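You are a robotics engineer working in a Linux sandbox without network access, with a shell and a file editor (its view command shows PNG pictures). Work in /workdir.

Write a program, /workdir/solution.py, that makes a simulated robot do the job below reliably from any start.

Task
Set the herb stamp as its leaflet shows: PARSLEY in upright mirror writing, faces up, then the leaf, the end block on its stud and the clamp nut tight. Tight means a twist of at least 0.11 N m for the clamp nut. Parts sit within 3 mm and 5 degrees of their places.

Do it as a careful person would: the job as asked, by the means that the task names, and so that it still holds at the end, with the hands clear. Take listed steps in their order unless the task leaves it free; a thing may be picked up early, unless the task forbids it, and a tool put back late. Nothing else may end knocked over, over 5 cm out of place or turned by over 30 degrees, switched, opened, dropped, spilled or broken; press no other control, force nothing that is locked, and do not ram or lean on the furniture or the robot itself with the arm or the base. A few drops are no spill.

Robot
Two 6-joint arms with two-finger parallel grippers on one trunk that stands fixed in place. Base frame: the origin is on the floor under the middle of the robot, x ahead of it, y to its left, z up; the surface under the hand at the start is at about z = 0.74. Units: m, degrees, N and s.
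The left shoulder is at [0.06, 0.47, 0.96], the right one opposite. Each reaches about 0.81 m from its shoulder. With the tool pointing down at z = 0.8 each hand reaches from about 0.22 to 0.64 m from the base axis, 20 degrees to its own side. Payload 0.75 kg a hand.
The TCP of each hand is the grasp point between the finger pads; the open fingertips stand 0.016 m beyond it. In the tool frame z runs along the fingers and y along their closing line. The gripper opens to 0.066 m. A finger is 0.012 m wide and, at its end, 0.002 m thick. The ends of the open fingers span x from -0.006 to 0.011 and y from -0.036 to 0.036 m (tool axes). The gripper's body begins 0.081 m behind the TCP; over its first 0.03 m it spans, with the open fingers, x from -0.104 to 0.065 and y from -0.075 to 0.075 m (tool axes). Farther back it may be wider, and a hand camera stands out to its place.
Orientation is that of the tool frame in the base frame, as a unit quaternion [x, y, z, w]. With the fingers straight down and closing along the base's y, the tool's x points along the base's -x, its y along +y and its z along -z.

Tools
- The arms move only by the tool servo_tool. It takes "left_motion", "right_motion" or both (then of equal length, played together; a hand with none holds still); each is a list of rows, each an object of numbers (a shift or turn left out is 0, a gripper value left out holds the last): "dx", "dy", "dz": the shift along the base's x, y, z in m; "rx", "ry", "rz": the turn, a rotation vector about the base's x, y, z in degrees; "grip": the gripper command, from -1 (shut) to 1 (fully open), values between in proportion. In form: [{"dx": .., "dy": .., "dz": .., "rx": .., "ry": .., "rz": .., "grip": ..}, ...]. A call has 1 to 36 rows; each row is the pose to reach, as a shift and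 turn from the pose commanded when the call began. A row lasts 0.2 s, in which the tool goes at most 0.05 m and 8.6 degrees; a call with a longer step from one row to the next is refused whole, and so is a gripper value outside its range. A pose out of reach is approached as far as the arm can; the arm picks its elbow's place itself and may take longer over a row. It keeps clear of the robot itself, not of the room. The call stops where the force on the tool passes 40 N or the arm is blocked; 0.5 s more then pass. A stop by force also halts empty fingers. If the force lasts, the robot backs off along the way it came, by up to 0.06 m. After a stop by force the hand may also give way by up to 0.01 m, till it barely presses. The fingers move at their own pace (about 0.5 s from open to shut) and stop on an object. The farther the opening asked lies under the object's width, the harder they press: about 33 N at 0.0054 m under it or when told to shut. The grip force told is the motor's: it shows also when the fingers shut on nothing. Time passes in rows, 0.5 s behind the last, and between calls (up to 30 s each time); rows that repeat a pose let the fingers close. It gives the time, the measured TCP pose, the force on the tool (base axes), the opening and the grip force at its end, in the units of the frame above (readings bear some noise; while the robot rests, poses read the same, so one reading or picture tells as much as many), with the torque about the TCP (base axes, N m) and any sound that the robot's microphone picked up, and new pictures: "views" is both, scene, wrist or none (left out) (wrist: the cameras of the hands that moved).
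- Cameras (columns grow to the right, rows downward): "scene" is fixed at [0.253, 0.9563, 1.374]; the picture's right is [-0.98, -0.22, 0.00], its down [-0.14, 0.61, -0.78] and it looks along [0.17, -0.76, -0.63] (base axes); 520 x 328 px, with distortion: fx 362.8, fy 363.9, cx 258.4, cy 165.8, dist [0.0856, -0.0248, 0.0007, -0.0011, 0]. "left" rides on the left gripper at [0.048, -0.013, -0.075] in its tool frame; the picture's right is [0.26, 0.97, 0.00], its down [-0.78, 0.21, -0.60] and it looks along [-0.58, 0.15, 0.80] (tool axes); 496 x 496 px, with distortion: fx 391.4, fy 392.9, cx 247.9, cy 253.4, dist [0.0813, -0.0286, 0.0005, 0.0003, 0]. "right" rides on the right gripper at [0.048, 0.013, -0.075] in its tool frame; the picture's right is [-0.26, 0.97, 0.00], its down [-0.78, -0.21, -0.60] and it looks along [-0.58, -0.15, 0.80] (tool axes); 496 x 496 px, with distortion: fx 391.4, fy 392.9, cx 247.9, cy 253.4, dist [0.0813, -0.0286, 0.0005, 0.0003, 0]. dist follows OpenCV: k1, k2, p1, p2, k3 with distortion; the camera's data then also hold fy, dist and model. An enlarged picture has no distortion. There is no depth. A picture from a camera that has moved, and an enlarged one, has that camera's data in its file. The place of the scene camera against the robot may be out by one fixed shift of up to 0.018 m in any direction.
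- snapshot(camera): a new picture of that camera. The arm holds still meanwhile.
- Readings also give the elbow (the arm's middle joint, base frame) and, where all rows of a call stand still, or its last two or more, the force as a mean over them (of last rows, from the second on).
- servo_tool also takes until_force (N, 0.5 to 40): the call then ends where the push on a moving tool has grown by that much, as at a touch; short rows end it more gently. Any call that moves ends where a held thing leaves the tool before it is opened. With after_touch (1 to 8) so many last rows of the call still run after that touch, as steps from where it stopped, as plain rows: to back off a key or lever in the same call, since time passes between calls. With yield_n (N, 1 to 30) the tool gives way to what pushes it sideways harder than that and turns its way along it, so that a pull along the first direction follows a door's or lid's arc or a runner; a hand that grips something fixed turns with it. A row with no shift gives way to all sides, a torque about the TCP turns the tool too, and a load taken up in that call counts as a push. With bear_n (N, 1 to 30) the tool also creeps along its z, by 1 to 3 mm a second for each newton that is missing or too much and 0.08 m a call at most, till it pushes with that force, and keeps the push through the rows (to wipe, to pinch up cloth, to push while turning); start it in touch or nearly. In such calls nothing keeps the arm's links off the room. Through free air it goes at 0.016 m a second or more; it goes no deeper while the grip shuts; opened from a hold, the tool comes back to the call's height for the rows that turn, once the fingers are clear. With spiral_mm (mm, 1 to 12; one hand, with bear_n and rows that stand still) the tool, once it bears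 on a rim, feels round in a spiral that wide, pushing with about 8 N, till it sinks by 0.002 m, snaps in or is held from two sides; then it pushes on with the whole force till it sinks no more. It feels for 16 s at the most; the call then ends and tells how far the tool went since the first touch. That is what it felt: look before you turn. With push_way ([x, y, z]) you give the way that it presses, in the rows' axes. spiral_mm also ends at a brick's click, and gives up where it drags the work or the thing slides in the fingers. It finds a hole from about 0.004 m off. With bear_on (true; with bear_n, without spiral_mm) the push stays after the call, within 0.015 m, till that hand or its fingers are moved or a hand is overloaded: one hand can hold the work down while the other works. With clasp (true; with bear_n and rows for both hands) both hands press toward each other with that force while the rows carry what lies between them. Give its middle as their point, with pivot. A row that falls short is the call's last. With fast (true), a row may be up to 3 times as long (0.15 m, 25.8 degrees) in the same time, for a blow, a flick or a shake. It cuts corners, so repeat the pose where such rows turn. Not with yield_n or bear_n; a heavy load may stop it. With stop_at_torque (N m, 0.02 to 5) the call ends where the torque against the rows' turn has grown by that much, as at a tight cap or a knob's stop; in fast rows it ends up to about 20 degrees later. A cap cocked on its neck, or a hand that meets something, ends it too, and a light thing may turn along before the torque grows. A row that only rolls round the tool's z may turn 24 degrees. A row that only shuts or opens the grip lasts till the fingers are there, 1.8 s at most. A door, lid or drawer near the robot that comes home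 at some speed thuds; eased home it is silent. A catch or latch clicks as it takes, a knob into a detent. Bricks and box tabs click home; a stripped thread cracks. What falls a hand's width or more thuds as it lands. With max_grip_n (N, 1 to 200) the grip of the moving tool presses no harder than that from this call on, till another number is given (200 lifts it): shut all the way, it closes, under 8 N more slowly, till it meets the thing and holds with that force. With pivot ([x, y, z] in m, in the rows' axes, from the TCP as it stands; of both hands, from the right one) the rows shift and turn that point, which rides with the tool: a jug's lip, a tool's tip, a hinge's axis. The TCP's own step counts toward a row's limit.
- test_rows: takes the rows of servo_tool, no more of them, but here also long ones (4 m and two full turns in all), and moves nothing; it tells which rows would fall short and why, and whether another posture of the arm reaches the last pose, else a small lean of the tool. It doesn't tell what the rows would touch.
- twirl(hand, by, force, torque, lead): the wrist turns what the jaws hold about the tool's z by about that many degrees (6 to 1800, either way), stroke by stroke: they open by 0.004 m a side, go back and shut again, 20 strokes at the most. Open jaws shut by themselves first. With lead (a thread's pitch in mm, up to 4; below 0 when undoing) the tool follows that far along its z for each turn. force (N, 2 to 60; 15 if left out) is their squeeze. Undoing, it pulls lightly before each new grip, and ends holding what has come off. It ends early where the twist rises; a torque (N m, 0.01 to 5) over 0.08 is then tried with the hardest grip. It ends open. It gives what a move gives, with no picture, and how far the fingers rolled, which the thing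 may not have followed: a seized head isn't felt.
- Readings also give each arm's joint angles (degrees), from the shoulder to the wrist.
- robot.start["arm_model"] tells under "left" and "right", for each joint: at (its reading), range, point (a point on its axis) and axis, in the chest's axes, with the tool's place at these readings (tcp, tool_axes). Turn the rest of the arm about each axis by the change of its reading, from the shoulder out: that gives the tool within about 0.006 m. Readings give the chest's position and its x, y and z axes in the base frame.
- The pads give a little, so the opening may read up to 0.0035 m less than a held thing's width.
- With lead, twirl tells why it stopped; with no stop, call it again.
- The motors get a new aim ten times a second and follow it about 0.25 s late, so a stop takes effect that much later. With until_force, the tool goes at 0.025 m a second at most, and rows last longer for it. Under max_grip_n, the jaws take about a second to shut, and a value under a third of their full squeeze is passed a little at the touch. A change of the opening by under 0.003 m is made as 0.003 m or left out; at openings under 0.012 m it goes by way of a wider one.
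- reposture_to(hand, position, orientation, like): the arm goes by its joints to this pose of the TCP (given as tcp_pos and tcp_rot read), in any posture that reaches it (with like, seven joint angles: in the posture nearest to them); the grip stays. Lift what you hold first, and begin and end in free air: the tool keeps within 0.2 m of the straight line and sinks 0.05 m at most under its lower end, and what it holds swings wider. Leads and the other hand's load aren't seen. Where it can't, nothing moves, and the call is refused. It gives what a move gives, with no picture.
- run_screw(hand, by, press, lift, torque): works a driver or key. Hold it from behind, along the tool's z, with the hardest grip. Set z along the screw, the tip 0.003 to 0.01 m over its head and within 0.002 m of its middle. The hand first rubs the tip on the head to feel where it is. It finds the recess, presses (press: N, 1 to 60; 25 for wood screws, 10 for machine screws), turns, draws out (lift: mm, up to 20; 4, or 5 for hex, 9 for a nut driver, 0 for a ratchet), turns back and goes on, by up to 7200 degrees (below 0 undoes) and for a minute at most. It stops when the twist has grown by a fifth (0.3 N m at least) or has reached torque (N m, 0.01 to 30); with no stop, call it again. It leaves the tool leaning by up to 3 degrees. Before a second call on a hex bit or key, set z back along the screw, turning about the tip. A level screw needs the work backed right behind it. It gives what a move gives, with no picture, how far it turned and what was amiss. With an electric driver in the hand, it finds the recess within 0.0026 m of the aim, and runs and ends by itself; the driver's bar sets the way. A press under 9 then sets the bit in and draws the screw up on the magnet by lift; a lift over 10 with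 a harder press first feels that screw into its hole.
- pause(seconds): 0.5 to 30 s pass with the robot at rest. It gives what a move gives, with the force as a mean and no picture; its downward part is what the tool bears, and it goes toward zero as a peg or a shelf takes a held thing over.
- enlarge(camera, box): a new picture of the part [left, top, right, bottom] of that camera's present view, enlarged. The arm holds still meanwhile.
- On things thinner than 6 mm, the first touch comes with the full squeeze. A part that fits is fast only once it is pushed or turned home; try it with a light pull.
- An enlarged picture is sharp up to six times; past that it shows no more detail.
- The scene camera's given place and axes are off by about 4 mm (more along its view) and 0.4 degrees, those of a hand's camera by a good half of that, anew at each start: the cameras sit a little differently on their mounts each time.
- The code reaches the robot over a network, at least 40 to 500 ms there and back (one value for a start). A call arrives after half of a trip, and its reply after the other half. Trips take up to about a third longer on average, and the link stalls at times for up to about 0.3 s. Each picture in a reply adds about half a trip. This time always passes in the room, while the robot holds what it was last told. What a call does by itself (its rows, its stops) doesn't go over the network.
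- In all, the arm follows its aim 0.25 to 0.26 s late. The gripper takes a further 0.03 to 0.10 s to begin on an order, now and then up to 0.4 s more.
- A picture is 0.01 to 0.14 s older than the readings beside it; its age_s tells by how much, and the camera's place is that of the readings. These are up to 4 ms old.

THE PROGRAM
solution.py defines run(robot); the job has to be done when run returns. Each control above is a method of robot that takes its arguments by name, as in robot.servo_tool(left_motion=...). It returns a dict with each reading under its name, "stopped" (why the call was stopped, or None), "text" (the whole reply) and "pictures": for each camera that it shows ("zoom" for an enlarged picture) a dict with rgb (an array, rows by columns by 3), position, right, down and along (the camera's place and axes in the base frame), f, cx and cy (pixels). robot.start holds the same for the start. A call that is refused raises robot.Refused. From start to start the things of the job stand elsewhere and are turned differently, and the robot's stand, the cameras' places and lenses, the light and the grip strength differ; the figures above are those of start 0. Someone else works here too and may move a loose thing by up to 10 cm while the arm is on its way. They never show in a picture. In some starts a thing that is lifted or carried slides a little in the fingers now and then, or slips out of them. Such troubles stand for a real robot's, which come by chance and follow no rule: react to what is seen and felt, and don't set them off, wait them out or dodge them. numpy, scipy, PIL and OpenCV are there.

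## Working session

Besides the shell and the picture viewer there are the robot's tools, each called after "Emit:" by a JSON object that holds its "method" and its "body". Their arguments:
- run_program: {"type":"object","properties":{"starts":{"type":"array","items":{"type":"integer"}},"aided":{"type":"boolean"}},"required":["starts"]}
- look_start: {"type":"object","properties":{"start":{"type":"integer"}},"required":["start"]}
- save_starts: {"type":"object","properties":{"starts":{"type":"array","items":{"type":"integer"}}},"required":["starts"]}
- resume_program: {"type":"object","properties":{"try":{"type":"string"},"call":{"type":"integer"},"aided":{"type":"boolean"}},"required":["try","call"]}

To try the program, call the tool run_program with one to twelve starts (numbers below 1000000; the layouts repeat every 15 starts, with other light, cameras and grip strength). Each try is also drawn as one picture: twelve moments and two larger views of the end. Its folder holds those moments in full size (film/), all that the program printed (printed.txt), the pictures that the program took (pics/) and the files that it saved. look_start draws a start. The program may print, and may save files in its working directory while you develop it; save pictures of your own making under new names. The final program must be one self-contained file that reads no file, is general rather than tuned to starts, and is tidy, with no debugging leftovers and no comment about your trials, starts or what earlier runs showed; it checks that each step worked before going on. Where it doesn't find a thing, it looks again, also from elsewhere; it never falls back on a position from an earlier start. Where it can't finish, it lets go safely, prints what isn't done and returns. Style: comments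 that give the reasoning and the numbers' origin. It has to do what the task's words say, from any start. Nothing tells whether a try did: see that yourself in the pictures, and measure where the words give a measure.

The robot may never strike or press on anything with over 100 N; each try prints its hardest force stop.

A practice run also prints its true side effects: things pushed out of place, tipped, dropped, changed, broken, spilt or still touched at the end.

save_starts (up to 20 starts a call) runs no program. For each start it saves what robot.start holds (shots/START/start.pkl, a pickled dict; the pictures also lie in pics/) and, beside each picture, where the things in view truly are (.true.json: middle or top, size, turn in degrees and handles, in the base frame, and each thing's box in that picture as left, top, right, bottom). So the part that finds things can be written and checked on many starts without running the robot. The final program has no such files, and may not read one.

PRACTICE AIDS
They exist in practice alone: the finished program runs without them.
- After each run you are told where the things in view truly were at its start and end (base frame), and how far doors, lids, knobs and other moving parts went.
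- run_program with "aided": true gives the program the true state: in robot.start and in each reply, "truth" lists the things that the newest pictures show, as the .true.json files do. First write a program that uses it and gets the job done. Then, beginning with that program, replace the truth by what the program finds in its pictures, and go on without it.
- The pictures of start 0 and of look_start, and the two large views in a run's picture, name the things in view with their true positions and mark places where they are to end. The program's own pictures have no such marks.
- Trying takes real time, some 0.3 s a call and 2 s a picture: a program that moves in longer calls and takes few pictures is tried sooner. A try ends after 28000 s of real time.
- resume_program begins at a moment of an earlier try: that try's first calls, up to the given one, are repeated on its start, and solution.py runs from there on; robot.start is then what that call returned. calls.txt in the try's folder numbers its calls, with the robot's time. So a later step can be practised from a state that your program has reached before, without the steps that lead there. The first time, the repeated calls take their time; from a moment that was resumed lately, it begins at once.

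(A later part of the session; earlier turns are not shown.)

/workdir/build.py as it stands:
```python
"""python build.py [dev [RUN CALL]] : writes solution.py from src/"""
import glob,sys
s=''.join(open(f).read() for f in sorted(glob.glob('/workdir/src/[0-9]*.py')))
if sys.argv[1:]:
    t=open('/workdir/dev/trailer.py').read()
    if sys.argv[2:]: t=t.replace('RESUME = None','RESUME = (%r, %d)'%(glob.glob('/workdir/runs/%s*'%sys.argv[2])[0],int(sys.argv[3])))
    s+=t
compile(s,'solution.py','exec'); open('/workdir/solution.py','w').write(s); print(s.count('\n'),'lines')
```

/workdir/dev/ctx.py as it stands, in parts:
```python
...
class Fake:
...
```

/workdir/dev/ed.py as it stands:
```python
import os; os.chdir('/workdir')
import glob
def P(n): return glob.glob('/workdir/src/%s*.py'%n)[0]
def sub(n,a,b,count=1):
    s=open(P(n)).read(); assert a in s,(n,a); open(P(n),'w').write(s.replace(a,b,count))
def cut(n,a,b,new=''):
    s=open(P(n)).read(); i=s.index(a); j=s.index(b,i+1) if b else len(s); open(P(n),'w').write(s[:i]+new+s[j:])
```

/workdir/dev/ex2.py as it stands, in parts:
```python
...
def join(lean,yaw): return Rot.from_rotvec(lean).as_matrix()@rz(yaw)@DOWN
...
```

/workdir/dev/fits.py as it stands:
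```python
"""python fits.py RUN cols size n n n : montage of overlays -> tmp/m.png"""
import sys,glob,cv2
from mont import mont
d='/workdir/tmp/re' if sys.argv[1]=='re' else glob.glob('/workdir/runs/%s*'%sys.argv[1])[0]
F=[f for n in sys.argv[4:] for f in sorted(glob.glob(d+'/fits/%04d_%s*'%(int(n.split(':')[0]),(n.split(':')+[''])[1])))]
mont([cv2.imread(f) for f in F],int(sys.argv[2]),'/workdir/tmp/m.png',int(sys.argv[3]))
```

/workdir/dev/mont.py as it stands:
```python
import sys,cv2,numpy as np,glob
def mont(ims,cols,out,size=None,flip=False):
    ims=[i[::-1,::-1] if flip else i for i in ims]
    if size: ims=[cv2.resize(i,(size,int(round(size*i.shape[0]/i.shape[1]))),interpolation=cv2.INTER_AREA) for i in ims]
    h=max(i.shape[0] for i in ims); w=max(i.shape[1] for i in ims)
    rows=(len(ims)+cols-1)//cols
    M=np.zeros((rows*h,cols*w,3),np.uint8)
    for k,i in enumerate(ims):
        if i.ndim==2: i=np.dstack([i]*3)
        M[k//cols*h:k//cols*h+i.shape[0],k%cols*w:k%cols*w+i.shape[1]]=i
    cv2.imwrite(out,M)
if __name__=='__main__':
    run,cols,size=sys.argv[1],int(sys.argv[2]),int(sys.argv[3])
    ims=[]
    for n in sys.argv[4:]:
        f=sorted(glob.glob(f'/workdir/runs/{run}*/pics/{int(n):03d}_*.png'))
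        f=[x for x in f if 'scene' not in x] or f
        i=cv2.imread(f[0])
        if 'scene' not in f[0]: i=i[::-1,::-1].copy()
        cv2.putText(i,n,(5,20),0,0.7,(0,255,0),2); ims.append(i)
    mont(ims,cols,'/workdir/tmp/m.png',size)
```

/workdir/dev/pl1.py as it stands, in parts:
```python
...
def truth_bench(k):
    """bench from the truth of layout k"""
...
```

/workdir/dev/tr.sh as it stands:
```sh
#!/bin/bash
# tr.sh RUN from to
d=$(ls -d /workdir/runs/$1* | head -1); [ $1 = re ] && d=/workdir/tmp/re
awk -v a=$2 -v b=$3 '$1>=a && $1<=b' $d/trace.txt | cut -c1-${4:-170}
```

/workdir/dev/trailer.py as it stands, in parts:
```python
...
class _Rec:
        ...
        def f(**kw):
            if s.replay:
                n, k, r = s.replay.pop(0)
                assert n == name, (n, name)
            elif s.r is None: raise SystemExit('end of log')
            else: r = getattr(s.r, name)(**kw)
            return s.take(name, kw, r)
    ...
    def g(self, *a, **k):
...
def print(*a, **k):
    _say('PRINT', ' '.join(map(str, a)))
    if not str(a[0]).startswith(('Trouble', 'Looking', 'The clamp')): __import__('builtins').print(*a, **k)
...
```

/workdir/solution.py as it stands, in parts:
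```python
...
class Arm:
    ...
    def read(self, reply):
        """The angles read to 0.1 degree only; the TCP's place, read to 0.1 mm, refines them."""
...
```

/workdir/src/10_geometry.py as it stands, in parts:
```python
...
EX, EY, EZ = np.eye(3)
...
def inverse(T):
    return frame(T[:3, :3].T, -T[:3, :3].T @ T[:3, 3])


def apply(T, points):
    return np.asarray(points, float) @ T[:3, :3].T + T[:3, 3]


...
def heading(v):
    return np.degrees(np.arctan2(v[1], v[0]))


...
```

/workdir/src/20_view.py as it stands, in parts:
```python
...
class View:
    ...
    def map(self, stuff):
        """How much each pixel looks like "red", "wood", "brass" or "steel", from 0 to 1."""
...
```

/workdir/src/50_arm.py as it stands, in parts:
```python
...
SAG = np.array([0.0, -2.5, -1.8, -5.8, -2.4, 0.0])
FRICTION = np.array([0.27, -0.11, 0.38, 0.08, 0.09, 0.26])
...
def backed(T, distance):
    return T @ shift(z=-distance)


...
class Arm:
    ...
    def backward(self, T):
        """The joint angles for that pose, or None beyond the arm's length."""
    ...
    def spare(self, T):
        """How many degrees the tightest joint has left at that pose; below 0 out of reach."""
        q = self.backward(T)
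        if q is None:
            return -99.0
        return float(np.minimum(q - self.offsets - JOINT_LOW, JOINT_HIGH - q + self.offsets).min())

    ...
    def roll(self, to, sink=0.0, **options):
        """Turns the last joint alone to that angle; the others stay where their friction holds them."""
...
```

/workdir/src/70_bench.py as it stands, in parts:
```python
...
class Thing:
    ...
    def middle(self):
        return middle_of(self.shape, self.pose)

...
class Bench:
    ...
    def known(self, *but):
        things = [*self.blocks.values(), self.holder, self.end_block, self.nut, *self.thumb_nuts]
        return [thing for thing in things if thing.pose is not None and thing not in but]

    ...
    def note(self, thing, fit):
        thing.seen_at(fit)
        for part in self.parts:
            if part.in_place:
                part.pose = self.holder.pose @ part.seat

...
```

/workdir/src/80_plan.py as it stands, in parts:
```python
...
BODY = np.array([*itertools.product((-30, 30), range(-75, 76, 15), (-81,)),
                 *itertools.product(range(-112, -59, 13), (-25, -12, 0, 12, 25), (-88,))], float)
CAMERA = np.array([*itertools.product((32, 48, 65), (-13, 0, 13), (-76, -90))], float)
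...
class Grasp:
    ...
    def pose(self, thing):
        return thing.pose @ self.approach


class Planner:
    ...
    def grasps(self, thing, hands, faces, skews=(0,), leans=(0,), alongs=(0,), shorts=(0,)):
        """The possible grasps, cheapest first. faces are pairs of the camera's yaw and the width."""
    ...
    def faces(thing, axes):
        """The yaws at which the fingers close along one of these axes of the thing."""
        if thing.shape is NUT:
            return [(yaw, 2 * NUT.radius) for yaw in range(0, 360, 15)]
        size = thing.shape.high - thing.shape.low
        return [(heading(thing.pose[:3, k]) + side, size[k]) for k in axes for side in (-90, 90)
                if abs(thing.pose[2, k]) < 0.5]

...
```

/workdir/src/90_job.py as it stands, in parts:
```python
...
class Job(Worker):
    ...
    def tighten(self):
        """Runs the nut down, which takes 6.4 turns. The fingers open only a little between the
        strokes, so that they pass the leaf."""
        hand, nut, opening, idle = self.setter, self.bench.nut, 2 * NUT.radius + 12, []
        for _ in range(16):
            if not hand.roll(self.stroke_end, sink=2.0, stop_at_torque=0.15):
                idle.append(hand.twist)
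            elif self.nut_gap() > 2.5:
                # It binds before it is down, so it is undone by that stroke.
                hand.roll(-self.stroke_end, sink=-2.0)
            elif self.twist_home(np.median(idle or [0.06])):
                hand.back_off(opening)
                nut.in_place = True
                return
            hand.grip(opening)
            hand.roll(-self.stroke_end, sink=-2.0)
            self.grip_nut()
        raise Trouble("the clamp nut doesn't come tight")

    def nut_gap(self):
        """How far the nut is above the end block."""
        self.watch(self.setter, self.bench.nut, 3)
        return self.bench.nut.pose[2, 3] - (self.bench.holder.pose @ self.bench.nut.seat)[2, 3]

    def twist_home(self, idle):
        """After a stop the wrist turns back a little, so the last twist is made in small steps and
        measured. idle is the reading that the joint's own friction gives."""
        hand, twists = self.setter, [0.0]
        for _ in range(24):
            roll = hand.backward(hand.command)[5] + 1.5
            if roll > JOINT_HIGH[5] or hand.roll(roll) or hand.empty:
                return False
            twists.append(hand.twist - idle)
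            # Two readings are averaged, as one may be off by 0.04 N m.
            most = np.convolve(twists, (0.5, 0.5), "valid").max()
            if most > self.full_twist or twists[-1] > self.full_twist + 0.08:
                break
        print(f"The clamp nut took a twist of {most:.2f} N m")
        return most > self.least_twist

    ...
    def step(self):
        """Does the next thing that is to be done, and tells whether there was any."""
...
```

```bash
cd /workdir/dev; cat > _e.py <<'E'
from ed import *
cut('90','        for _ in range(16):\n','                # It binds before','''        for _ in range(16):
            # A stroke brings it down by 1.1 mm, and its height is seen to about 2 mm. Near its seat
            # the stop is set finer, as a weak grip slips round the flutes at 0.15 N m.
            near_seat = (inverse(self.bench.holder.pose @ nut.seat) @ nut.pose)[2, 3] < 3.5
            if not hand.roll(self.stroke_end, sink=2.0, stop_at_torque=0.1 if near_seat else 0.15):
                idle.append(hand.twist)
            elif not near_seat:
''')
cut('90','    def nut_gap(self):','    def twist_home')
E
python _e.py; cat > pl5.py <<'E'
"""as pl4, with exact clearances of the body to other blocks"""
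import sys; args=sys.argv[1:]; sys.argv=sys.argv[:1]
from pl4 import *
def gap(job,hand,T,thing):
    B=np.vstack([BODY,CAMERA+hand.mount[1,3]*EY]); P=np.vstack([apply(backed(T,d),B) for d in range(0,56,5)]); best=(99,'')
    for o in job.bench.known(thing):
        q=apply(inverse(o.pose),P); d=np.linalg.norm(np.maximum(np.maximum(o.shape.low-q,q-o.shape.high),0),axis=1).min(); best=min(best,(d,o.name))
    return best
class Dry2(Dry):
    def take(s,thing,g):
        d,n=gap(s,g.hand,g.pose(thing),thing); super().take(thing,g)
        if d<14 or g.cost>200: s.note.append('%s:%s l%d sk%d c%d gap%.0f(%s)'%(thing.name[:4],g.hand.side[0],g.lean,g.skew,g.cost,d,n))
for k in map(int,args):
    j=Dry2(Fake(start)); j.bench=truth_bench(k); j.planner=Planner(j.bench,j.hands); j.out=[]; j.note=[]; t0=time.time()
    try:
        for n in range(45):
            if not j.step(): break
        else: j.note.append('LOOP')
    except Defeat as e: j.note.append('DEFEAT %s'%e)
    builtins.print(k,j.setter.side,sum('>' in o for o in j.out),[o for o in j.out if 'DRAG' in o],' | '.join(j.note),'t%.0f'%(time.time()-t0),flush=True)
E
(OMP_NUM_THREADS=1 python pl5.py 0 1 2 3 4 5 6 7 > ../tmp/a.txt 2>&1 &  OMP_NUM_THREADS=1 python pl5.py 9 8 10 11 12 13 14 > ../tmp/b.txt 2>&1; wait); cat ../tmp/a.txt ../tmp/b.txt
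```

```text
0 left 4 []  t15
1 left 7 ['DRAG(l l20 a0 112mm 24deg awk 108>0)']  t18
2 right 8 ['DRAG(r l0 a0 36mm -24deg awk 37>0)']  t17
3 left 7 ['DRAG(r l10 a0 66mm 24deg awk 67>0)']  t15
4 left 8 ['DRAG(r l0 a0 218mm 24deg awk 174>0)'] R:l l50 sk0 c253 gap26(B) t19
5 left 5 ['DRAG(r l30 a60 182mm -12deg awk 179>0)']  t13
6 left 6 ['DRAG(r l-10 a0 64mm 36deg awk 82>0)']  t16
7 right 6 ['DRAG(r l0 a0 23mm 12deg awk 24>0)']  t14
9 right 8 [] P:l l40 sk0 c74 gap11(B) | A:l l40 sk18 c161 gap10(B) | E:r l55 sk18 c395 gap34(end block) t20
8 left 3 ['DRAG(l l0 a0 66mm -12deg awk 59>0)']  t10
10 left 8 ['DRAG(r l10 a0 170mm -36deg awk 184>0)']  t18
11 left 8 ['DRAG(l l20 a0 80mm 36deg awk 103>0)'] A:l l45 sk-18 c487 gap7(B) | R:l l45 sk0 c150 gap13(T) t17
12 right 9 ['DRAG(r l30 a60 179mm -0deg awk 154>0)']  t22
13 left 8 ['DRAG(r l10 a0 193mm 60deg awk 243>0)'] A:l l50 sk-9 c257 gap14(B) t17
14 left 5 []  t11
```

```bash
cd /workdir/dev; cat > pl6.py <<'E'
import sys; args=sys.argv[1:]; sys.argv=sys.argv[:1]
from pl5 import *
for k,n in((11,'A'),(9,'E'),(13,'A'),(4,'R'),(9,'A')):
    j=Dry2(Fake(start)); j.bench=truth_bench(k); j.planner=P=Planner(j.bench,j.hands); t=j.bench.blocks[n]; t0=time.time()
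    G=P.grasps(t,j.hands,P.faces(t,(0,1)),range(-30,31,5),range(30,58,3),shorts=(0,3,6))
    builtins.print(k,n,t.middle.round(),'yaw %.0f'%heading(t.pose[:3,0]),'t%.1f'%(time.time()-t0))
    for g in G[:4]: builtins.print('   ',g.hand.side,g.width,'lean',g.lean,'skew',g.skew,'short %.0f'%((g.cost*0)),'cost %.0f'%g.cost,'spare %.1f'%g.hand.spare(g.pose(t)),gap(j,g.hand,g.pose(t),t),g.hand.backward(g.pose(t)).round())
E
OMP_NUM_THREADS=1 python pl6.py
```

```text
11 A [768. 329. 755.] yaw -155 t0.4
    left 22.0 lean 42 skew -30 short 0 cost 388 spare 3.3 (np.float64(10.36099791654519), 'B') [-13.  68.  42.  11.  29. -15.]
    left 17.0 lean 51 skew 30 short 0 cost 394 spare 2.3 (np.float64(19.116387532908448), 'B') [ -5.  69.  45. -51.  30.  67.]
    left 22.0 lean 45 skew -30 short 0 cost 396 spare 4.9 (np.float64(5.586758101132529), 'B') [-13.  66.  47.  14.  23. -19.]
    left 22.0 lean 42 skew -30 short 0 cost 400 spare 3.9 (np.float64(8.708024516752488), 'B') [-13.  67.  43.  11.  29. -15.]
9 E [616.   5. 755.] yaw -88 t0.6
    left 17.0 lean 51 skew -30 short 0 cost 255 spare 5.2 (np.float64(24.49141607498846), 'V') [-43.  66.  51.  42.  18. -50.]
    left 17.0 lean 54 skew -30 short 0 cost 268 spare 5.6 (np.float64(22.245573777145076), 'V') [-43.  65.  53.  57.  15. -66.]
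    left 17.0 lean 51 skew -30 short 0 cost 272 spare 5.7 (np.float64(25.985840280204144), 'V') [-43.  65.  52.  43.  17. -52.]
    left 17.0 lean 48 skew -30 short 0 cost 291 spare 4.3 (np.float64(27.24949251394927), 'V') [-43.  67.  47.  31.  22. -39.]
13 A [784. 367. 755.] yaw 99 t0.3
    left 17.0 lean 51 skew -10 short 0 cost 241 spare 4.2 (np.float64(15.882900371492727), 'B') [-10.  67.  49.  27.  16. -32.]
    left 17.0 lean 48 skew -15 short 0 cost 279 spare 3.6 (np.float64(23.708507267511095), 'B') [-9. 67. 46.  6. 19. -8.]
    left 17.0 lean 48 skew -10 short 0 cost 285 spare 3.2 (np.float64(16.310994885444995), 'B') [-10.  68.  45.  19.  21. -24.]
    left 17.0 lean 51 skew -10 short 0 cost 291 spare 4.8 (np.float64(15.923272601487056), 'B') [-10.  66.  50.  28.  15. -33.]
4 R [741. 210. 755.] yaw 173 t0.3
    left 22.0 lean 51 skew -5 short 0 cost 208 spare 4.6 (np.float64(35.68865873935451), 'B') [-23.  66.  49.  33.  16. -39.]
    left 22.0 lean 51 skew -5 short 0 cost 223 spare 5.2 (np.float64(35.53295350836248), 'B') [-23.  66.  51.  35.  16. -41.]
    left 22.0 lean 48 skew -10 short 0 cost 235 spare 4.2 (np.float64(40.274351608545516), 'B') [-22.  67.  47.  11.  19. -14.]
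    left 22.0 lean 51 skew 0 short 0 cost 241 spare 3.6 (np.float64(25.161565641889784), 'B') [-25.  67.  47.  42.  21. -52.]
9 A [656. 106. 755.] yaw 19 t0.3
    left 17.0 lean 39 skew 20 short 0 cost 164 spare 6.3 (np.float64(10.749045644777091), 'B') [-27.  65.  47. -26.  35.  41.]
    left 17.0 lean 39 skew 25 short 0 cost 169 spare 7.5 (np.float64(11.195978518525525), 'B') [-28.  63.  49. -22.  32.  33.]
    left 17.0 lean 39 skew 30 short 0 cost 178 spare 8.3 (np.float64(10.75288015885136), 'B') [-29.  63.  51. -15.  29.  23.]
    left 17.0 lean 36 skew 30 short 0 cost 187 spare 6.6 (np.float64(15.976876376533369), 'B') [-29.  64.  46. -12.  35.  19.]
```

```bash
cd /workdir
python build.py dev; rm -rf snap/src_031; cp -r src snap/src_031; python -c "import ast;ast.parse(open('solution.py').read())"; cat dev/sm.sh
```

```text
2246 lines
#!/bin/bash
# sm.sh RUNPREFIX : one line per step
for d in /workdir/runs/$1*; do echo "== $(basename $d)"; grep -E "^ *[0-9]+ +(PRINT|STOP|HOOK)|^ *[0-9]+ (set_part|ferry|bring_holder|tighten_again)|^ *[0-9]+  ferry" $d/trace.txt | sed -E 's/ grasp.*//; s/ +/ /g; s/ PRINT//; s/ set_part/ +/; s/Trouble: (the )?/!/; s/ \([0-9]+\)$//' | cut -c1-${2:-60} | tr '\n' ';' | sed 's/; /;/g' | cut -c1-${3:-1500}; echo; done
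```

Emit:
{"method": "run_program", "body": {"starts": [144,146], "aided": true}}

```text
start 144: the program ran to its end; ended at 1818 s after 693 calls; force stops 0; side effects: none; picture: runs/031_start144/film.png
truly, at the start (base frame, m): stamp holder middle [0.379, -0.039, 0.758], turned 149.0 degrees; letter e block middle [0.616, 0.005, 0.755], turned -88.0 degrees; letter s block middle [0.541, 0.328, 0.755], turned 13.0 degrees; letter a block middle [0.656, 0.106, 0.755], turned 19.0 degrees; letter p block middle [0.687, 0.226, 0.755], turned -81.0 degrees; leaf block middle [0.532, -0.178, 0.755], turned 130.0 degrees; letter y block middle [0.682, 0.293, 0.755], turned -134.0 degrees; letter r block middle [0.349, 0.059, 0.755], turned -47.0 degrees; letter l block middle [0.297, 0.11, 0.755], turned -109.0 degrees; end block middle [0.538, -0.073, 0.748], turned -168.0 degrees; clamp nut middle [0.499, -0.29, 0.746], turned 117.0 degrees; letter f block middle [0.487, 0.213, 0.763], turned -90.0 degrees; letter t block middle [0.539, 0.129, 0.763], turned -90.0 degrees; letter v block middle [0.591, 0.087, 0.763], turned -90.0 degrees; letter board middle [0.539, 0.15, 0.746], turned -90.0 degrees; letter b block middle [0.591, 0.171, 0.763], turned -90.0 degrees
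truly, at the end (base frame, m): stamp holder middle [0.37, -0.051, 0.758], turned 157.0 degrees; letter e block middle [0.37, -0.051, 0.763], turned 157.0 degrees; letter s block middle [0.339, -0.038, 0.763], turned 157.0 degrees; letter a block middle [0.308, -0.025, 0.763], turned 157.0 degrees; letter p block middle [0.292, -0.018, 0.763], turned 157.0 degrees; leaf block middle [0.402, -0.065, 0.763], turned 157.0 degrees; letter y block middle [0.386, -0.058, 0.763], turned 157.0 degrees; letter r block middle [0.323, -0.031, 0.763], turned 157.0 degrees; letter l block middle [0.355, -0.045, 0.763], turned 157.0 degrees; end block middle [0.435, -0.078, 0.756], turned 157.0 degrees; clamp nut middle [0.446, -0.083, 0.77], turned -99.0 degrees; bridge bar middle [0.439, -0.555, 0.746], turned -87.0 degrees; ribbon die middle [0.449, -0.71, 0.747], turned -90.0 degrees; thumb nut middle [0.444, -0.42, 0.747], turned -90.0 degrees; clover die middle [0.459, -0.79, 0.747], turned -90.0 degrees; thumb nut middle [0.514, -0.41, 0.747], turned -90.0 degrees
The stamp is set and the clamp nut is tight.
calls 694 sim 1818 real 654 cpu 111

start 146: the program ran to its end; ended at 1024 s after 429 calls; force stops 0; side effects: none; picture: runs/031_start146/film.png
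truly, at the start (base frame, m): stamp holder middle [0.517, 0.083, 0.758], turned 9.0 degrees; letter e block middle [0.465, 0.446, 0.755], turned 178.0 degrees; letter s block middle [0.367, 0.085, 0.755], turned -170.0 degrees; letter a block middle [0.768, 0.329, 0.755], turned -155.0 degrees; letter p block middle [0.37, 0.192, 0.755], turned -2.0 degrees; leaf block middle [0.405, 0.243, 0.755], turned 146.0 degrees; letter y block middle [0.638, 0.161, 0.755], turned 153.0 degrees; letter r block middle [0.685, 0.176, 0.755], turned 121.0 degrees; letter l block middle [0.452, 0.328, 0.755], turned 66.0 degrees; end block middle [0.432, -0.015, 0.748], turned 52.0 degrees; clamp nut middle [0.608, -0.042, 0.746], turned -44.0 degrees; letter f block middle [0.537, 0.363, 0.763], turned -90.0 degrees; letter t block middle [0.589, 0.279, 0.763], turned -90.0 degrees; letter board middle [0.589, 0.3, 0.746], turned -90.0 degrees; letter b block middle [0.641, 0.321, 0.763], turned -90.0 degrees; thumb nut middle [0.494, -0.27, 0.747], turned -90.0 degrees
truly, at the end (base frame, m): stamp holder middle [0.372, 0.026, 0.758], turned 34.0 degrees; letter e block middle [0.372, 0.026, 0.763], turned 34.0 degrees; letter s block middle [0.4, 0.045, 0.763], turned 34.0 degrees; letter a block middle [0.428, 0.064, 0.763], turned 34.0 degrees; letter p block middle [0.443, 0.073, 0.763], turned 34.0 degrees; leaf block middle [0.343, 0.007, 0.763], turned 34.0 degrees; letter y block middle [0.358, 0.016, 0.763], turned 34.0 degrees; letter r block middle [0.414, 0.054, 0.763], turned 34.0 degrees; letter l block middle [0.386, 0.035, 0.763], turned 34.0 degrees; end block middle [0.314, -0.013, 0.756], turned 34.0 degrees; clamp nut middle [0.303, -0.02, 0.77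], turned 29.0 degrees; ribbon die middle [0.499, -0.56, 0.747], turned -90.0 degrees; clover die middle [0.509, -0.64, 0.747], turned -90.0 degrees; square die middle [0.514, -0.72, 0.747], turned -90.0 degrees; bridge bar middle [0.489, -0.405, 0.746], turned -87.0 degrees; piston middle [0.591, -0.605, 0.753], turned -90.0 degrees
The stamp is set and the clamp nut is tight.
calls 430 sim 1024 real 411 cpu 74
```

```bash
cd /workdir; bash dev/sm.sh 031 70 2500
```

```text
== 031_start144
 46 ferry P;63 + P;89 ferry A;106 + A;133 !P is not in its place;133 Looking for the P;139 ferry A;154 + P;157 !P is not where it was;157 Looking for the P;160 + P;186 !P is not in its place;186 Looking for the P;192 ferry P;201 STOP stopped in row 4 (right hand): the held thing left the tool;;201 !stopped in row 4 (right hand): the held thing left the tool;the;201 Looking for the P;213 ferry P;225 + P;232 !holder is not where it was;239 Looking for the holder;253 + P;279 !P is not in its place;279 Looking for the P;282 + P;306 + A;324 ferry R;337 + R;361 !R is not in its place;361 Looking for the R;364 ferry R;378 + R;401 ferry S;418 + S;441 ferry L;454 + L;475 ferry E;491 + E;511 ferry Y;529 + Y;554 + leaf;572 ferry end block;585 + end block;602 + clamp nut;675 STOP stopped in row 17 (right hand): the torque grew by the amoun;679 The clamp nut took a twist of 0.24 N m;689 The stamp is set and the clamp nut is tight.;693 calls 694 sim 1818 real 654 cpu 111;

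== 031_start146
 40 bring_holder;57 + P;78 ferry A;92 + A;113 ferry R;126 + R;146 + S;166 + L;189 ferry E;202 + E;224 ferry Y;237 + Y;258 + leaf;260 !leaf lies otherwise than it seemed to;260 ferry leaf;273 + leaf;296 ferry end block;308 + end block;327 ferry clamp nut;344 + clamp nut;417 STOP stopped in row 19 (left hand): the torque grew by the amount;420 The clamp nut took a twist of 0.28 N m;426 The stamp is set and the clamp nut is tight.;429 calls 430 sim 1024 real 411 cpu 74;
```

```bash
cd /workdir; bash dev/tr.sh 031_start144 70 136 165 | grep -v "^ *[0-9]* *track holder"
```

```text
  70    track P sup 0.85 seen 1.00 d [3.2 1.4 -4.3|-0.2 0.4 -0.6] -> [341.4 -113.6 740.5|-0.2 0.4 -171.7]
  70    seen P [ 341.3 -113.7  755.4] y-171.7 true [ 339 -111  755] y-171 t0
  71    move r [340.8 -113.8 768.8|y-171.7 l0.0] off [-0.8  0.9  0.7] F [ 0.2  0.  -1.3] w39.9
  72    track P sup 0.86 seen 1.00 d [0.1 0.1 0.1|0.2 0.5 0.0] -> [341.2 -113.8 740.6|0.2 0.5 -171.7]
  72    seen P [ 341.1 -113.8  755.5] y-171.7 true [ 339 -111  755] y-171 t0
  73    grip 0 w20.9 f33 [340.0 -112.9 770.0|y-171.9 l0.1]
  73  set_block P
  73   line_up [77.5 1.8 20.0|9.0 0.0 0.0] (2.50 1.20 2.00)
  74     move r [316.6 -1.1 830.7|y148.8 l9.0] off [0.7 0.5 1.7] F [-0.3 -0.4 -1.3] w20.7
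  75     track P sup 0.87 seen 0.67 d [0.4 0.0 -0.1|0.1 0.1 0.0] -> [315.7 -4.7 803.3|8.9 0.3 149.0]
  75     hold [-0.5 0.0 -29.5|0.1 0.1 0.0] w20.7 at [315.7 -4.7 803.3|8.9 0.3 149.0] true [314   0 819] y149 t9
  75     seen holder [383.  -42.9 748.9] y148.8 true [379 -39 758] y149 t0
  76     move r [317.7 -0.2 790.0|y148.8 l8.9] off [-0.1 -0.7  0.2] F [-1.3 -1.1  0.6] w20.7
  76     rel [77.1 2.5 20.2|9.2 0.2 0.1]
  77     track P sup 0.86 seen 0.68 d [-0.2 -0.2 0.3|-0.5 0.0 -0.1] -> [315.9 -5.2 761.5|8.8 0.2 148.8]
  77     hold [-0.7 -0.2 -29.2|-0.4 0.1 -0.1] w20.7 at [315.9 -5.2 761.5|8.8 0.2 148.8] true [314   0 776] y149 t9
  77     seen holder [382.8 -43.2 748.8] y148.9 true [379 -39 758] y149 t0
  78    move r [317.3 -0.4 783.8|y148.9 l9.4] off [ 0.7 -0.4 -0.6] F [1.1 2.9 5.6] w20.7
  78    rel [76.6 1.6 13.5|8.8 0.2 0.2]
  79    move r [315.9 -2.7 778.4|y149.0 l0.4] off [0.3 0.2 0. ] F [ 2.8  4.2 -1.3] w20.7
  79    rel [77.4 -0.3 8.5|-0.0 -0.0 -0.1]
  80    track P sup 0.83 seen 0.67 d [0.0 0.5 -0.1|1.0 0.1 0.1] -> [316.3 -3.2 749.3|1.0 0.0 148.9]
  80    hold [-0.7 0.3 -29.3|0.6 0.2 0.0] w20.7 at [316.3 -3.2 749.3|1.0 0.0 148.9] true [313   0 764] y149 t1
  80    rel [77.6 0.2 8.5|1.0 0.0 0.1]
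  81    move r [307.4 2.4 780.0|y148.8 l0.7] off [ 2.1 -2.   0.5] F [ 3.2  4.2 -1.8] w20.7
  81    rel [84.6 0.5 10.5|-0.2 0.1 -0.1]
  82    move r [304.8 4.0 780.0|y148.8 l0.7] off [ 5.  -3.4  1.2] F [ 2.3  2.2 -2. ] w20.7
  82    rel [84.3 0.2 11.2|-0.3 0.3 -0.3]
  83    move r [301.4 6.0 780.0|y148.8 l0.7] off [ 8.4 -5.2  1.8] F [ 2.7 -1.5 -1.9] w20.7
  83    rel [84.4 0.1 11.8|0.0 0.5 -0.6]
  84    move r [297.1 8.6 780.0|y148.8 l0.7] off [12.7 -7.5  1.6] F [ 5.1  1.8 -1.9] w20.7
  84    rel [84.4 -0.2 11.6|-0.1 0.7 -1.2]
  84  let_go right
  85    move r [309.8 1.1 781.6|y147.7 l0.9] off [ 0.  -0.3  0.2] F [-1.3 -0.6 -1.1] w20.7
  86    grip 40.00 w39.8 f0 [309.7 1.1 781.9|y147.6 l0.8]
  87    move r [309.0 0.6 836.9|y147.6 l0.8] off [-0.4  0.2 -0.5] F [-0.3  0.5  0. ] w39.8
  87 inspect
  88   move r [429.8 -71.6 845.8|y148.9 l0.0] off [-0.  -1.2 -1.1] F [ 0.   0.5 -0.8] w65.8
  89   seen holder [382.2 -44.  749.6] y148.8 true [379 -39 758] y149 t0
  89   track P sup 0.81 seen 1.00 d [-2.1 0.2 -0.2|0.3 -0.1 -0.5] -> [311.6 -1.4 749.4|0.3 -0.1 148.3]
  89   sits P True
  89 ferry A
  89  take A grasp(left w17 lean40 skew18 along0 cost320)
  92    move r [260.0 -600.0 980.0|y-0.0 l0.0] off [0.3 0.3 1. ] F [1.9 0.1 1. ] w65.8
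  94    move l [637.8 135.8 811.1|y-53.1 l40.0] off [-1.1  1.  -0.4] F [-1.   0.  -1.6] w41.0
  95    track A sup 0.90 seen 1.00 d [0.5 2.9 3.8|-0.3 -0.0 0.0] -> [662.3 105.6 742.6|-0.3 -0.0 19.0]
  95    seen A [662.2 105.7 757.4] y19.0 true [656 106 755] y19 t0
  96    move l [658.6 110.5 772.8|y-53.0 l40.0] off [ 0.3  0.9 -0.2] F [-1.4  1.  -0.3] w41.0
  97    track A sup 0.88 seen 1.00 d [-0.2 -0.4 0.4|-0.3 -0.0 -0.0] -> [662.2 105.3 742.9|-0.3 -0.0 18.9]
  97    seen A [662.2 105.3 757.8] y18.9 true [656 106 755] y19 t0
  98    grip 0 w16.0 f34 [658.6 111.7 772.9|y-53.2 l39.7]
  98  put_down left [376.0 -124.0 740.0|-0.0 0.0 30.0]
 100    move l [372.3 -117.6 829.9|y-60.0 l40.0] off [-0.3 -1.2  1.7] F [ 0.  -0.3 -0.6] w16.0
 101    track A sup 0.88 seen 0.73 d [0.2 3.1 0.2|-0.3 -0.2 -1.2] -> [374.2 -122.4 802.0|-0.2 -0.0 29.1]
 101    hold [-15.8 0.2 -25.4|39.7 0.6 88.9] w16.0 at [374.2 -122.4 802.0|-0.2 -0.0 29.1] true [ 370 -121  811] y30 t1
 102    move l [373.7 -120.4 766.7|y-60.0 l40.0] off [ 2.6 -4.1  9.2] F [ 1.8 -3.3  3.7] w16.0
 102   let_go left
 103     move l [376.3 -124.6 775.9|y-60.2 l41.0] off [-0.   0.3  0.1] F [ 0.9 -0.7  0.3] w16.0
 104     grip 40.40 w41.0 f0 [377.2 -123.7 776.2|y-60.2 l40.9]
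 105     move l [359.0 -92.6 817.7|y-60.2 l40.9] off [-0.8 -1.   0.6] F [-0.1 -0.2  0.5] w41.0
 106    track A sup 0.85 seen 1.00 d [0.1 -0.4 -0.6|-0.7 0.7 -0.2] -> [379.0 -128.3 745.8|-0.7 0.7 28.5]
 106    seen A [ 379.1 -128.   760.7] y28.5 true [ 375 -125  755] y29 t0
 106 set_part A grasp(right w22 lean0 skew0 along0 cost0)
 106  take A grasp(right w22 lean0 skew0 along0 cost0)
 107    renewed left [358.3 -93.5 818.3|y-60.1 l40.8] 309.30
 109    move l [260.0 600.0 980.0|y-0.0 l0.0] off [ 0.1 -0.6 -0.1] F [-0.7  0.3 -0.2] w41.0
 111    move r [379.5 -127.8 829.0|y28.5 l0.0] off [-0.6 -0.4  0.1] F [-0.7 -1.2 -0.1] w39.8
 112    track A sup 0.86 seen 1.00 d [-3.8 0.6 -5.0|-0.1 -0.7 0.6] -> [375.4 -129.4 740.8|-0.1 -0.7 29.1]
 112    seen A [ 375.3 -129.4  755.7] y29.1 true [ 375 -125  755] y29 t0
 113    move r [375.7 -129.2 769.1|y29.1 l0.0] off [-1.2  0.7  0.5] F [ 0.8  0.9 -0.6] w39.8
 114    track A sup 0.90 seen 1.00 d [0.6 -0.3 -0.3|-0.7 -0.4 -0.3] -> [375.9 -129.4 740.6|-0.7 -0.4 28.8]
 114    seen A [ 375.8 -129.3  755.4] y28.8 true [ 375 -125  755] y29 t0
 115    grip 0 w20.7 f33 [374.6 -128.4 769.7|y29.2 l0.1]
 115  set_block A
 115   line_up [60.5 1.8 20.0|9.0 0.0 0.0] (2.50 1.20 2.00)
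 117     move r [332.3 -10.5 830.5|y148.8 l9.0] off [-0.   0.1  1.6] F [-1.2 -2.2 -0.4] w20.7
 118     track A sup 0.80 seen 0.64 d [0.1 0.2 0.5|0.7 -0.6 -0.1] -> [329.2 -13.9 803.9|9.7 -0.7 148.5]
 118     hold [0.6 0.2 -28.7|0.7 -0.6 -0.1] w20.7 at [329.2 -13.9 803.9|9.7 -0.7 148.5] true [328  -9 819] y149 t10
 118     seen holder [382.7 -43.2 749. ] y148.8 true [379 -39 758] y149 t0
 119     move r [332.5 -9.8 789.4|y148.9 l8.3] off [-0.1  0.5 -1.9] F [1.4 1.2 0.1] w20.7
 119     rel [60.8 1.4 18.1|9.0 0.1 -0.1]
 120     track A sup 0.79 seen 0.64 d [-0.1 -0.1 0.2|-0.1 -0.1 0.1] -> [330.1 -12.9 759.4|8.9 0.0 148.7]
 120     hold [0.6 0.1 -28.5|0.6 -0.7 0.0] w20.7 at [330.1 -12.9 759.4|8.9 0.0 148.7] true [328  -8 774] y149 t9
 120     seen holder [383.3 -43.5 749.1] y148.8 true [379 -39 758] y149 t0
 121    move r [333.0 -10.2 783.5|y148.9 l8.4] off [ 0.   0.3 -0.8] F [0.8 0.5 1. ] w20.7
 121    rel [60.6 1.5 13.3|9.0 0.1 -0.1]
 122    move r [331.6 -12.5 778.1|y148.8 l0.9] off [0.  0.4 0.1] F [ 2.2  4.7 -1.5] w20.7
 122    rel [60.6 -0.3 8.6|0.0 0.2 0.1]
 123    track A sup 0.82 seen 0.63 d [-0.1 0.1 -0.1|0.2 0.3 0.0] -> [331.5 -12.0 749.7|0.2 0.5 148.9]
 123    hold [0.5 0.2 -28.6|0.8 -0.4 0.1] w20.7 at [331.5 -12.0 749.7|0.2 0.5 148.9] true [328  -9 765] y149 t1
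 123    rel [60.6 -0.2 8.6|0.2 0.5 0.1]
 124    move r [323.1 -7.4 779.7|y148.8 l0.9] off [ 1.5 -1.5  0.7] F [ 2.8  1.7 -1.1] w20.7
 124    rel [68.4 0.4 10.7|-0.1 0.1 -0.1]
 124  let_go right
 125    move r [324.6 -8.8 780.4|y148.7 l1.0] off [ 0.1 -0.5 -0.3] F [-0.9 -0.7 -1.5] w20.7
 126    grip 40.00 w39.8 f0 [324.0 -9.4 780.3|y148.6 l0.8]
 127    move r [323.4 -9.8 835.3|y148.6 l0.8] off [-0.8 -0.2  1. ] F [-0.1 -1.6 -0.9] w39.8
 127 inspect
 128   move r [430.4 -71.9 846.1|y148.8 l0.0] off [ 0.2 -0.2 -0.2] F [ 0.7  1.4 -1.4] w65.8
 129   seen holder [382.4 -44.2 749.5] y148.8 true [379 -39 758] y149 t0
 129   track P sup 0.90 seen 0.38 d [-2.5 -0.3 -0.1|0.0 0.1 -0.1] -> [312.3 -1.5 749.4|0.0 0.1 148.8]
 129   sits P False
 129   track A sup 0.73 seen 1.00 d [-1.9 0.2 -0.1|0.1 -0.0 0.1] -> [326.2 -10.5 749.4|0.1 -0.0 149.0]
 129   sits A True
 130   move r [467.9 -96.0 846.5|y148.8 l0.0] off [ 0.5 -1.9 -0.2] F [1.1 0.2 0. ] w65.8
 131   seen holder [382.4 -44.6 749.4] y148.9 true [379 -39 758] y149 t0
 131   track P sup 0.88 seen 0.37 d [-2.5 -0.4 -0.1|-0.0 0.0 -0.3] -> [312.5 -1.8 749.3|-0.0 0.0 148.5]
 131   sits P False
 132   move r [365.3 -34.2 846.4|y148.9 l0.0] off [ 1.   0.7 -2.3] F [ 2.9  4.5 -1. ] w65.8
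 133   seen holder [378.7 -41.1 749.5] y148.9 true [379 -39 758] y149 t0
 133   track P sup 0.89 seen 0.34 d [-6.1 -0.3 -0.2|0.0 -0.0 0.4] -> [311.7 -0.4 749.3|0.0 -0.0 149.3]
 133   sits P False
 133 PRINT Trouble: the P is not in its place
 133 recover
 133  seek P
 133   PRINT Looking for the P
 133   look_over [306.3   2.5 764.4] 130 955.00
 136     move r [260.0 -600.0 980.0|y-0.0 l0.0] off [ 0.7 -1.   0.6] F [ 1.1 -0.5 -0.7] w65.8
```

```bash
cd /workdir; bash dev/tr.sh 031_start144 154 256 150 | grep -v " move [lr] \| sits " | awk '!/track holder/ || ++n%1==0' | cut -c1-140 | grep -v "look_over\|renewed\| rel " | awk '{k=$2 $3; if (k=="trackholder" && $1==p) next; p=(k=="trackholder")?$1:""; print}'
```

```text
 154    track A sup 0.74 seen 1.00 d [-0.6 -0.8 -0.6|-1.3 0.7 -0.1] -> [330.2 -91.6 739.7|-1.3 0.7 139.8]
 154    seen A [329.8 -91.8 754.5] y139.8 true [328 -89 755] y140 t0
 154 set_part P grasp(right w22 lean0 skew0 along0 cost89)
 154  take P grasp(right w22 lean0 skew0 along0 cost89)
 157    track P sup 0.33 seen 1.00 d [-3.7 -2.8 4.4|-0.2 0.7 0.8] -> [316.2 -4.6 747.4|-0.2 0.7 149.1]
 157 PRINT Trouble: the P is not where it was
 157 recover
 157  seek P
 157   PRINT Looking for the P
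 160  found P [317.0 -82.7 742.2|-0.0 0.0 138.7] true [315 -78 755] y139 t0
 160 set_part P grasp(right w22 lean0 skew0 along0 cost0)
 160  take P grasp(right w22 lean0 skew0 along0 cost0)
 163    track P sup 0.76 seen 1.00 d [1.0 -1.3 -2.7|-0.3 -0.7 0.2] -> [317.1 -81.1 739.5|-0.3 -0.7 138.9]
 163    seen P [317.2 -81.3 754.4] y138.9 true [315 -78 755] y139 t0
 165    track P sup 0.73 seen 1.00 d [0.0 0.1 0.5|0.3 0.2 0.3] -> [317.1 -81.4 740.0|0.3 0.2 139.2]
 165    seen P [317.1 -81.3 754.9] y139.2 true [315 -78 755] y139 t0
 166    grip 0 w20.7 f32 [315.9 -81.2 768.9|y139.0 l0.1]
 166  set_block P
 166   line_up [77.5 1.8 20.0|9.0 0.0 0.0] (2.50 1.20 2.00)
 168     track P sup 0.87 seen 0.67 d [-0.2 0.0 0.4|0.1 0.5 0.0] -> [310.0 -3.0 803.1|9.1 0.4 149.0]
 168     hold [-1.1 0.0 -28.5|0.1 0.5 0.0] w20.7 at [310.0 -3.0 803.1|9.1 0.4 149.0] true [308   2 818] y150 t9
 168     track holder sup 0.90 seen 0.19 d [0.0 0.2 -0.1|-0.3 0.3 0.3] -> [378.6 -41.3 741.4|-0.3 0.3 149.2]
 168     seen holder [378.5 -41.3 749.4] y149.2 true [379 -40 758] y150 t0
 170     track P sup 0.85 seen 0.67 d [-0.1 -0.1 0.1|-0.2 0.0 0.0] -> [311.5 -2.0 760.4|8.6 0.2 149.6]
 170     hold [-1.1 -0.1 -28.4|-0.0 0.6 0.1] w20.7 at [311.5 -2.0 760.4|8.6 0.2 149.6] true [309   3 775] y150 t9
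 170     track holder sup 0.98 seen 0.14 d [-0.0 -0.1 -0.5|0.6 0.5 0.1] -> [378.6 -41.2 740.9|0.6 0.5 149.3]
 170     seen holder [378.6 -41.1 748.9] y149.3 true [379 -40 758] y150 t0
 173    track P sup 0.76 seen 0.67 d [-0.2 0.4 0.3|0.7 -0.1 -0.0] -> [312.0 -1.4 749.7|0.9 0.0 149.3]
 173    hold [-1.3 0.4 -28.1|0.7 0.5 0.0] w20.7 at [312.0 -1.4 749.7|0.9 0.0 149.3] true [308   2 764] y150 t1
 177  let_go right
 179    grip 40.00 w39.8 f0 [307.7 1.3 779.8|y148.1 l0.9]
 180 inspect
 182   track holder sup 0.96 seen 0.83 d [-3.8 1.4 0.3|0.5 1.1 -0.2] -> [381.1 -44.3 741.3|0.5 1.1 149.1]
 182   seen holder [381.  -44.2 749.3] y149.1 true [378 -39 758] y150 t0
 182   track P sup 0.81 seen 1.00 d [-2.4 0.1 -0.2|0.2 0.0 -1.1] -> [310.5 -2.1 749.1|0.2 0.0 148.1]
 184   track holder sup 0.89 seen 0.90 d [-0.5 0.5 -0.0|0.4 1.0 -0.1] -> [381.2 -44.8 741.2|0.4 1.0 149.1]
 184   seen holder [381.1 -44.7 749.2] y149.1 true [378 -39 758] y150 t0
 184   track P sup 0.77 seen 1.00 d [-2.5 -0.0 -0.1|0.3 -0.1 -1.2] -> [310.8 -2.5 749.1|0.3 -0.1 147.9]
 186   track holder sup 0.95 seen 0.41 d [4.0 -0.9 0.4|0.2 0.7 0.0] -> [378.1 -41.8 741.6|0.2 0.7 149.1]
 186   seen holder [378.1 -41.7 749.6] y149.1 true [378 -39 758] y150 t0
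 186   track P sup 0.82 seen 1.00 d [-5.7 0.0 -0.3|0.0 0.0 -1.2] -> [310.4 -1.2 749.3|0.0 0.0 147.9]
 186 PRINT Trouble: the P is not in its place
 186 recover
 186  seek P
 186   PRINT Looking for the P
 192  found P [310.6 -6.0 742.0|0.0 0.0 148.6] true [306   3 763] y150 t0
 192 ferry P
 192  take P grasp(right w22 lean0 skew0 along0 cost106)
 197    track P sup 0.84 seen 1.00 d [4.3 -5.4 5.5|-0.8 2.6 0.4] -> [309.8 0.8 747.5|-0.8 2.6 149.0]
 197    seen P [309.1   0.9 762.4] y149.0 true [306   3 763] y150 t0
 199    track P sup 0.74 seen 1.00 d [0.3 0.1 0.1|-0.9 0.7 0.4] -> [308.8 1.0 747.6|-0.9 0.7 149.5]
 199    seen P [308.5   0.9 762.5] y149.5 true [306   3 763] y150 t0
 200    grip 0 w20.7 f32 [308.9 0.8 776.6|y-30.9 l0.2]
 200  put_down right [280.0 -140.0 740.0|0.0 0.0 140.0]
 201    STOP stopped in row 4 (right hand): the held thing left the tool; the commanded pose is now the measured one
 201 PRINT Trouble: stopped in row 4 (right hand): the held thing left the tool; the commanded pose is now the measured one
 201 recover
 201  seek P
 201   PRINT Looking for the P
 207  found P [310.4 -8.6 741.5|0.0 0.0 149.2] true [306   1 763] y150 t0
 207 inspect
 213   track holder sup 0.86 seen 0.92 d [-3.2 1.5 0.4|0.6 -0.1 0.5] -> [380.1 -44.7 742.0|0.6 -0.1 149.6]
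 213   seen holder [380.1 -44.6 750. ] y149.6 true [378 -40 758] y150 t0
 213 ferry P
 213  take P grasp(right w22 lean20 skew9 along0 cost120)
 215    track P sup 0.79 seen 1.00 d [4.6 -5.3 5.0|0.3 0.8 0.9] -> [309.2 -1.7 746.5|0.3 0.8 150.1]
 215    seen P [309.1  -1.5 761.4] y150.1 true [306   1 763] y150 t0
 217    track P sup 0.90 seen 1.00 d [-0.5 -0.1 0.5|-0.3 0.5 -0.4] -> [309.6 -1.7 747.1|-0.3 0.5 149.7]
 217    seen P [309.4  -1.7 761.9] y149.7 true [306   1 763] y150 t0
 218    grip 0 w21.6 f33 [310.4 -3.7 777.5|y158.8 l20.1]
 218  put_down right [280.0 -140.0 740.0|0.0 0.0 160.0]
 220    track P sup 0.73 seen 0.72 d [0.8 0.2 -0.1|0.5 1.9 -0.8] -> [279.5 -139.3 799.0|0.5 2.2 159.1]
 220    hold [-8.2 0.2 -29.5|0.2 21.9 -0.9] w21.1 at [279.5 -139.3 799.0|0.5 2.2 159.1] true [ 279 -137  815] y158 t1
 221   let_go right
 223     grip 42.70 w42.8 f0 [283.6 -141.5 769.6|y160.0 l19.8]
 225    track P sup 0.79 seen 1.00 d [-0.7 0.0 -0.9|0.6 0.7 -0.7] -> [280.7 -141.3 738.3|0.6 0.7 158.7]
 225    seen P [ 280.6 -141.1  753.2] y158.7 true [ 280 -139  755] y159 t0
 225 set_part P grasp(right w22 lean0 skew0 along0 cost0)
 225  take P grasp(right w22 lean0 skew0 along0 cost0)
 227    track P sup 0.85 seen 1.00 d [-1.3 -0.5 2.1|-0.5 0.4 -0.3] -> [282.1 -141.1 740.4|-0.5 0.4 158.4]
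 227    seen P [ 281.9 -141.2  755.3] y158.4 true [ 280 -139  755] y159 t0
 229    track P sup 0.87 seen 1.00 d [0.0 0.1 -0.2|-0.1 0.5 -0.1] -> [281.8 -141.3 740.3|-0.1 0.5 158.3]
 229    seen P [ 281.7 -141.2  755.1] y158.3 true [ 280 -139  755] y159 t0
 230    grip 0 w20.7 f34 [281.8 -140.9 769.3|y158.5 l0.2]
 230  set_block P
 230   line_up [77.5 1.8 20.0|9.0 0.0 0.0] (2.50 1.20 2.00)
 232     track P sup 0.86 seen 0.66 d [-0.1 -0.1 0.0|-0.2 0.6 -0.0] -> [310.4 -7.2 800.7|8.9 0.6 149.7]
 232     hold [-0.1 -0.1 -29.0|-0.2 0.6 -0.0] w20.7 at [310.4 -7.2 800.7|8.9 0.6 149.7] true [309  -2 816] y150 t9
 232     track holder sup 0.19 seen 0.18 d [-0.1 2.0 -1.3|-0.0 0.0 2.5] -> [379.2 -46.3 740.7|-0.0 0.0 152.1]
 232 PRINT Trouble: the holder is not where it was
 232 recover
 232  put_down right [280.0 -140.0 740.0|0.0 0.0 160.0]
 234    track P sup 0.85 seen 0.66 d [-0.1 0.0 0.0|0.0 -0.0 -0.2] -> [280.6 -139.5 799.7|0.0 0.1 159.6]
 234    hold [-0.2 -0.1 -29.0|-0.1 0.6 -0.2] w20.7 at [280.6 -139.5 799.7|0.0 0.1 159.6] true [ 280 -137  814] y160 t1
 235   let_go right
 237     grip 40.00 w39.8 f0 [280.2 -140.2 770.7|y160.3 l0.6]
 239    track P sup 0.85 seen 1.00 d [-0.9 -0.6 -1.2|-0.4 0.4 -0.2] -> [281.4 -139.8 740.5|-0.4 0.4 160.0]
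 239    seen P [ 281.2 -139.8  755.4] y160.0 true [ 279 -137  755] y161 t0
 239  seek holder
 239   PRINT Looking for the holder
 247  found holder [375.7 -50.3 744.1|0.0 0.0 155.5] true [373 -47 758] y155 t0
 247 inspect
 253   track holder sup 0.96 seen 0.93 d [-1.7 1.3 -2.9|0.6 1.2 -0.9] -> [376.7 -52.2 741.2|0.6 1.2 154.6]
 253   seen holder [376.6 -52.1 749.2] y154.6 true [373 -47 758] y155 t0
 253 set_part P grasp(right w22 lean0 skew0 along0 cost0)
 253  take P grasp(right w22 lean0 skew0 along0 cost0)
 255    track P sup 0.87 seen 1.00 d [-0.3 0.1 0.2|-0.1 0.4 0.1] -> [281.4 -140.0 740.8|-0.1 0.4 160.1]
 255    seen P [ 281.3 -140.   755.6] y160.1 true [ 279 -137  755] y161 t0
```

```bash
cd /workdir/dev; python fits.py 031_start144 3 620 182:holder 186:holder 168:holder
```

```text
(no output)
```

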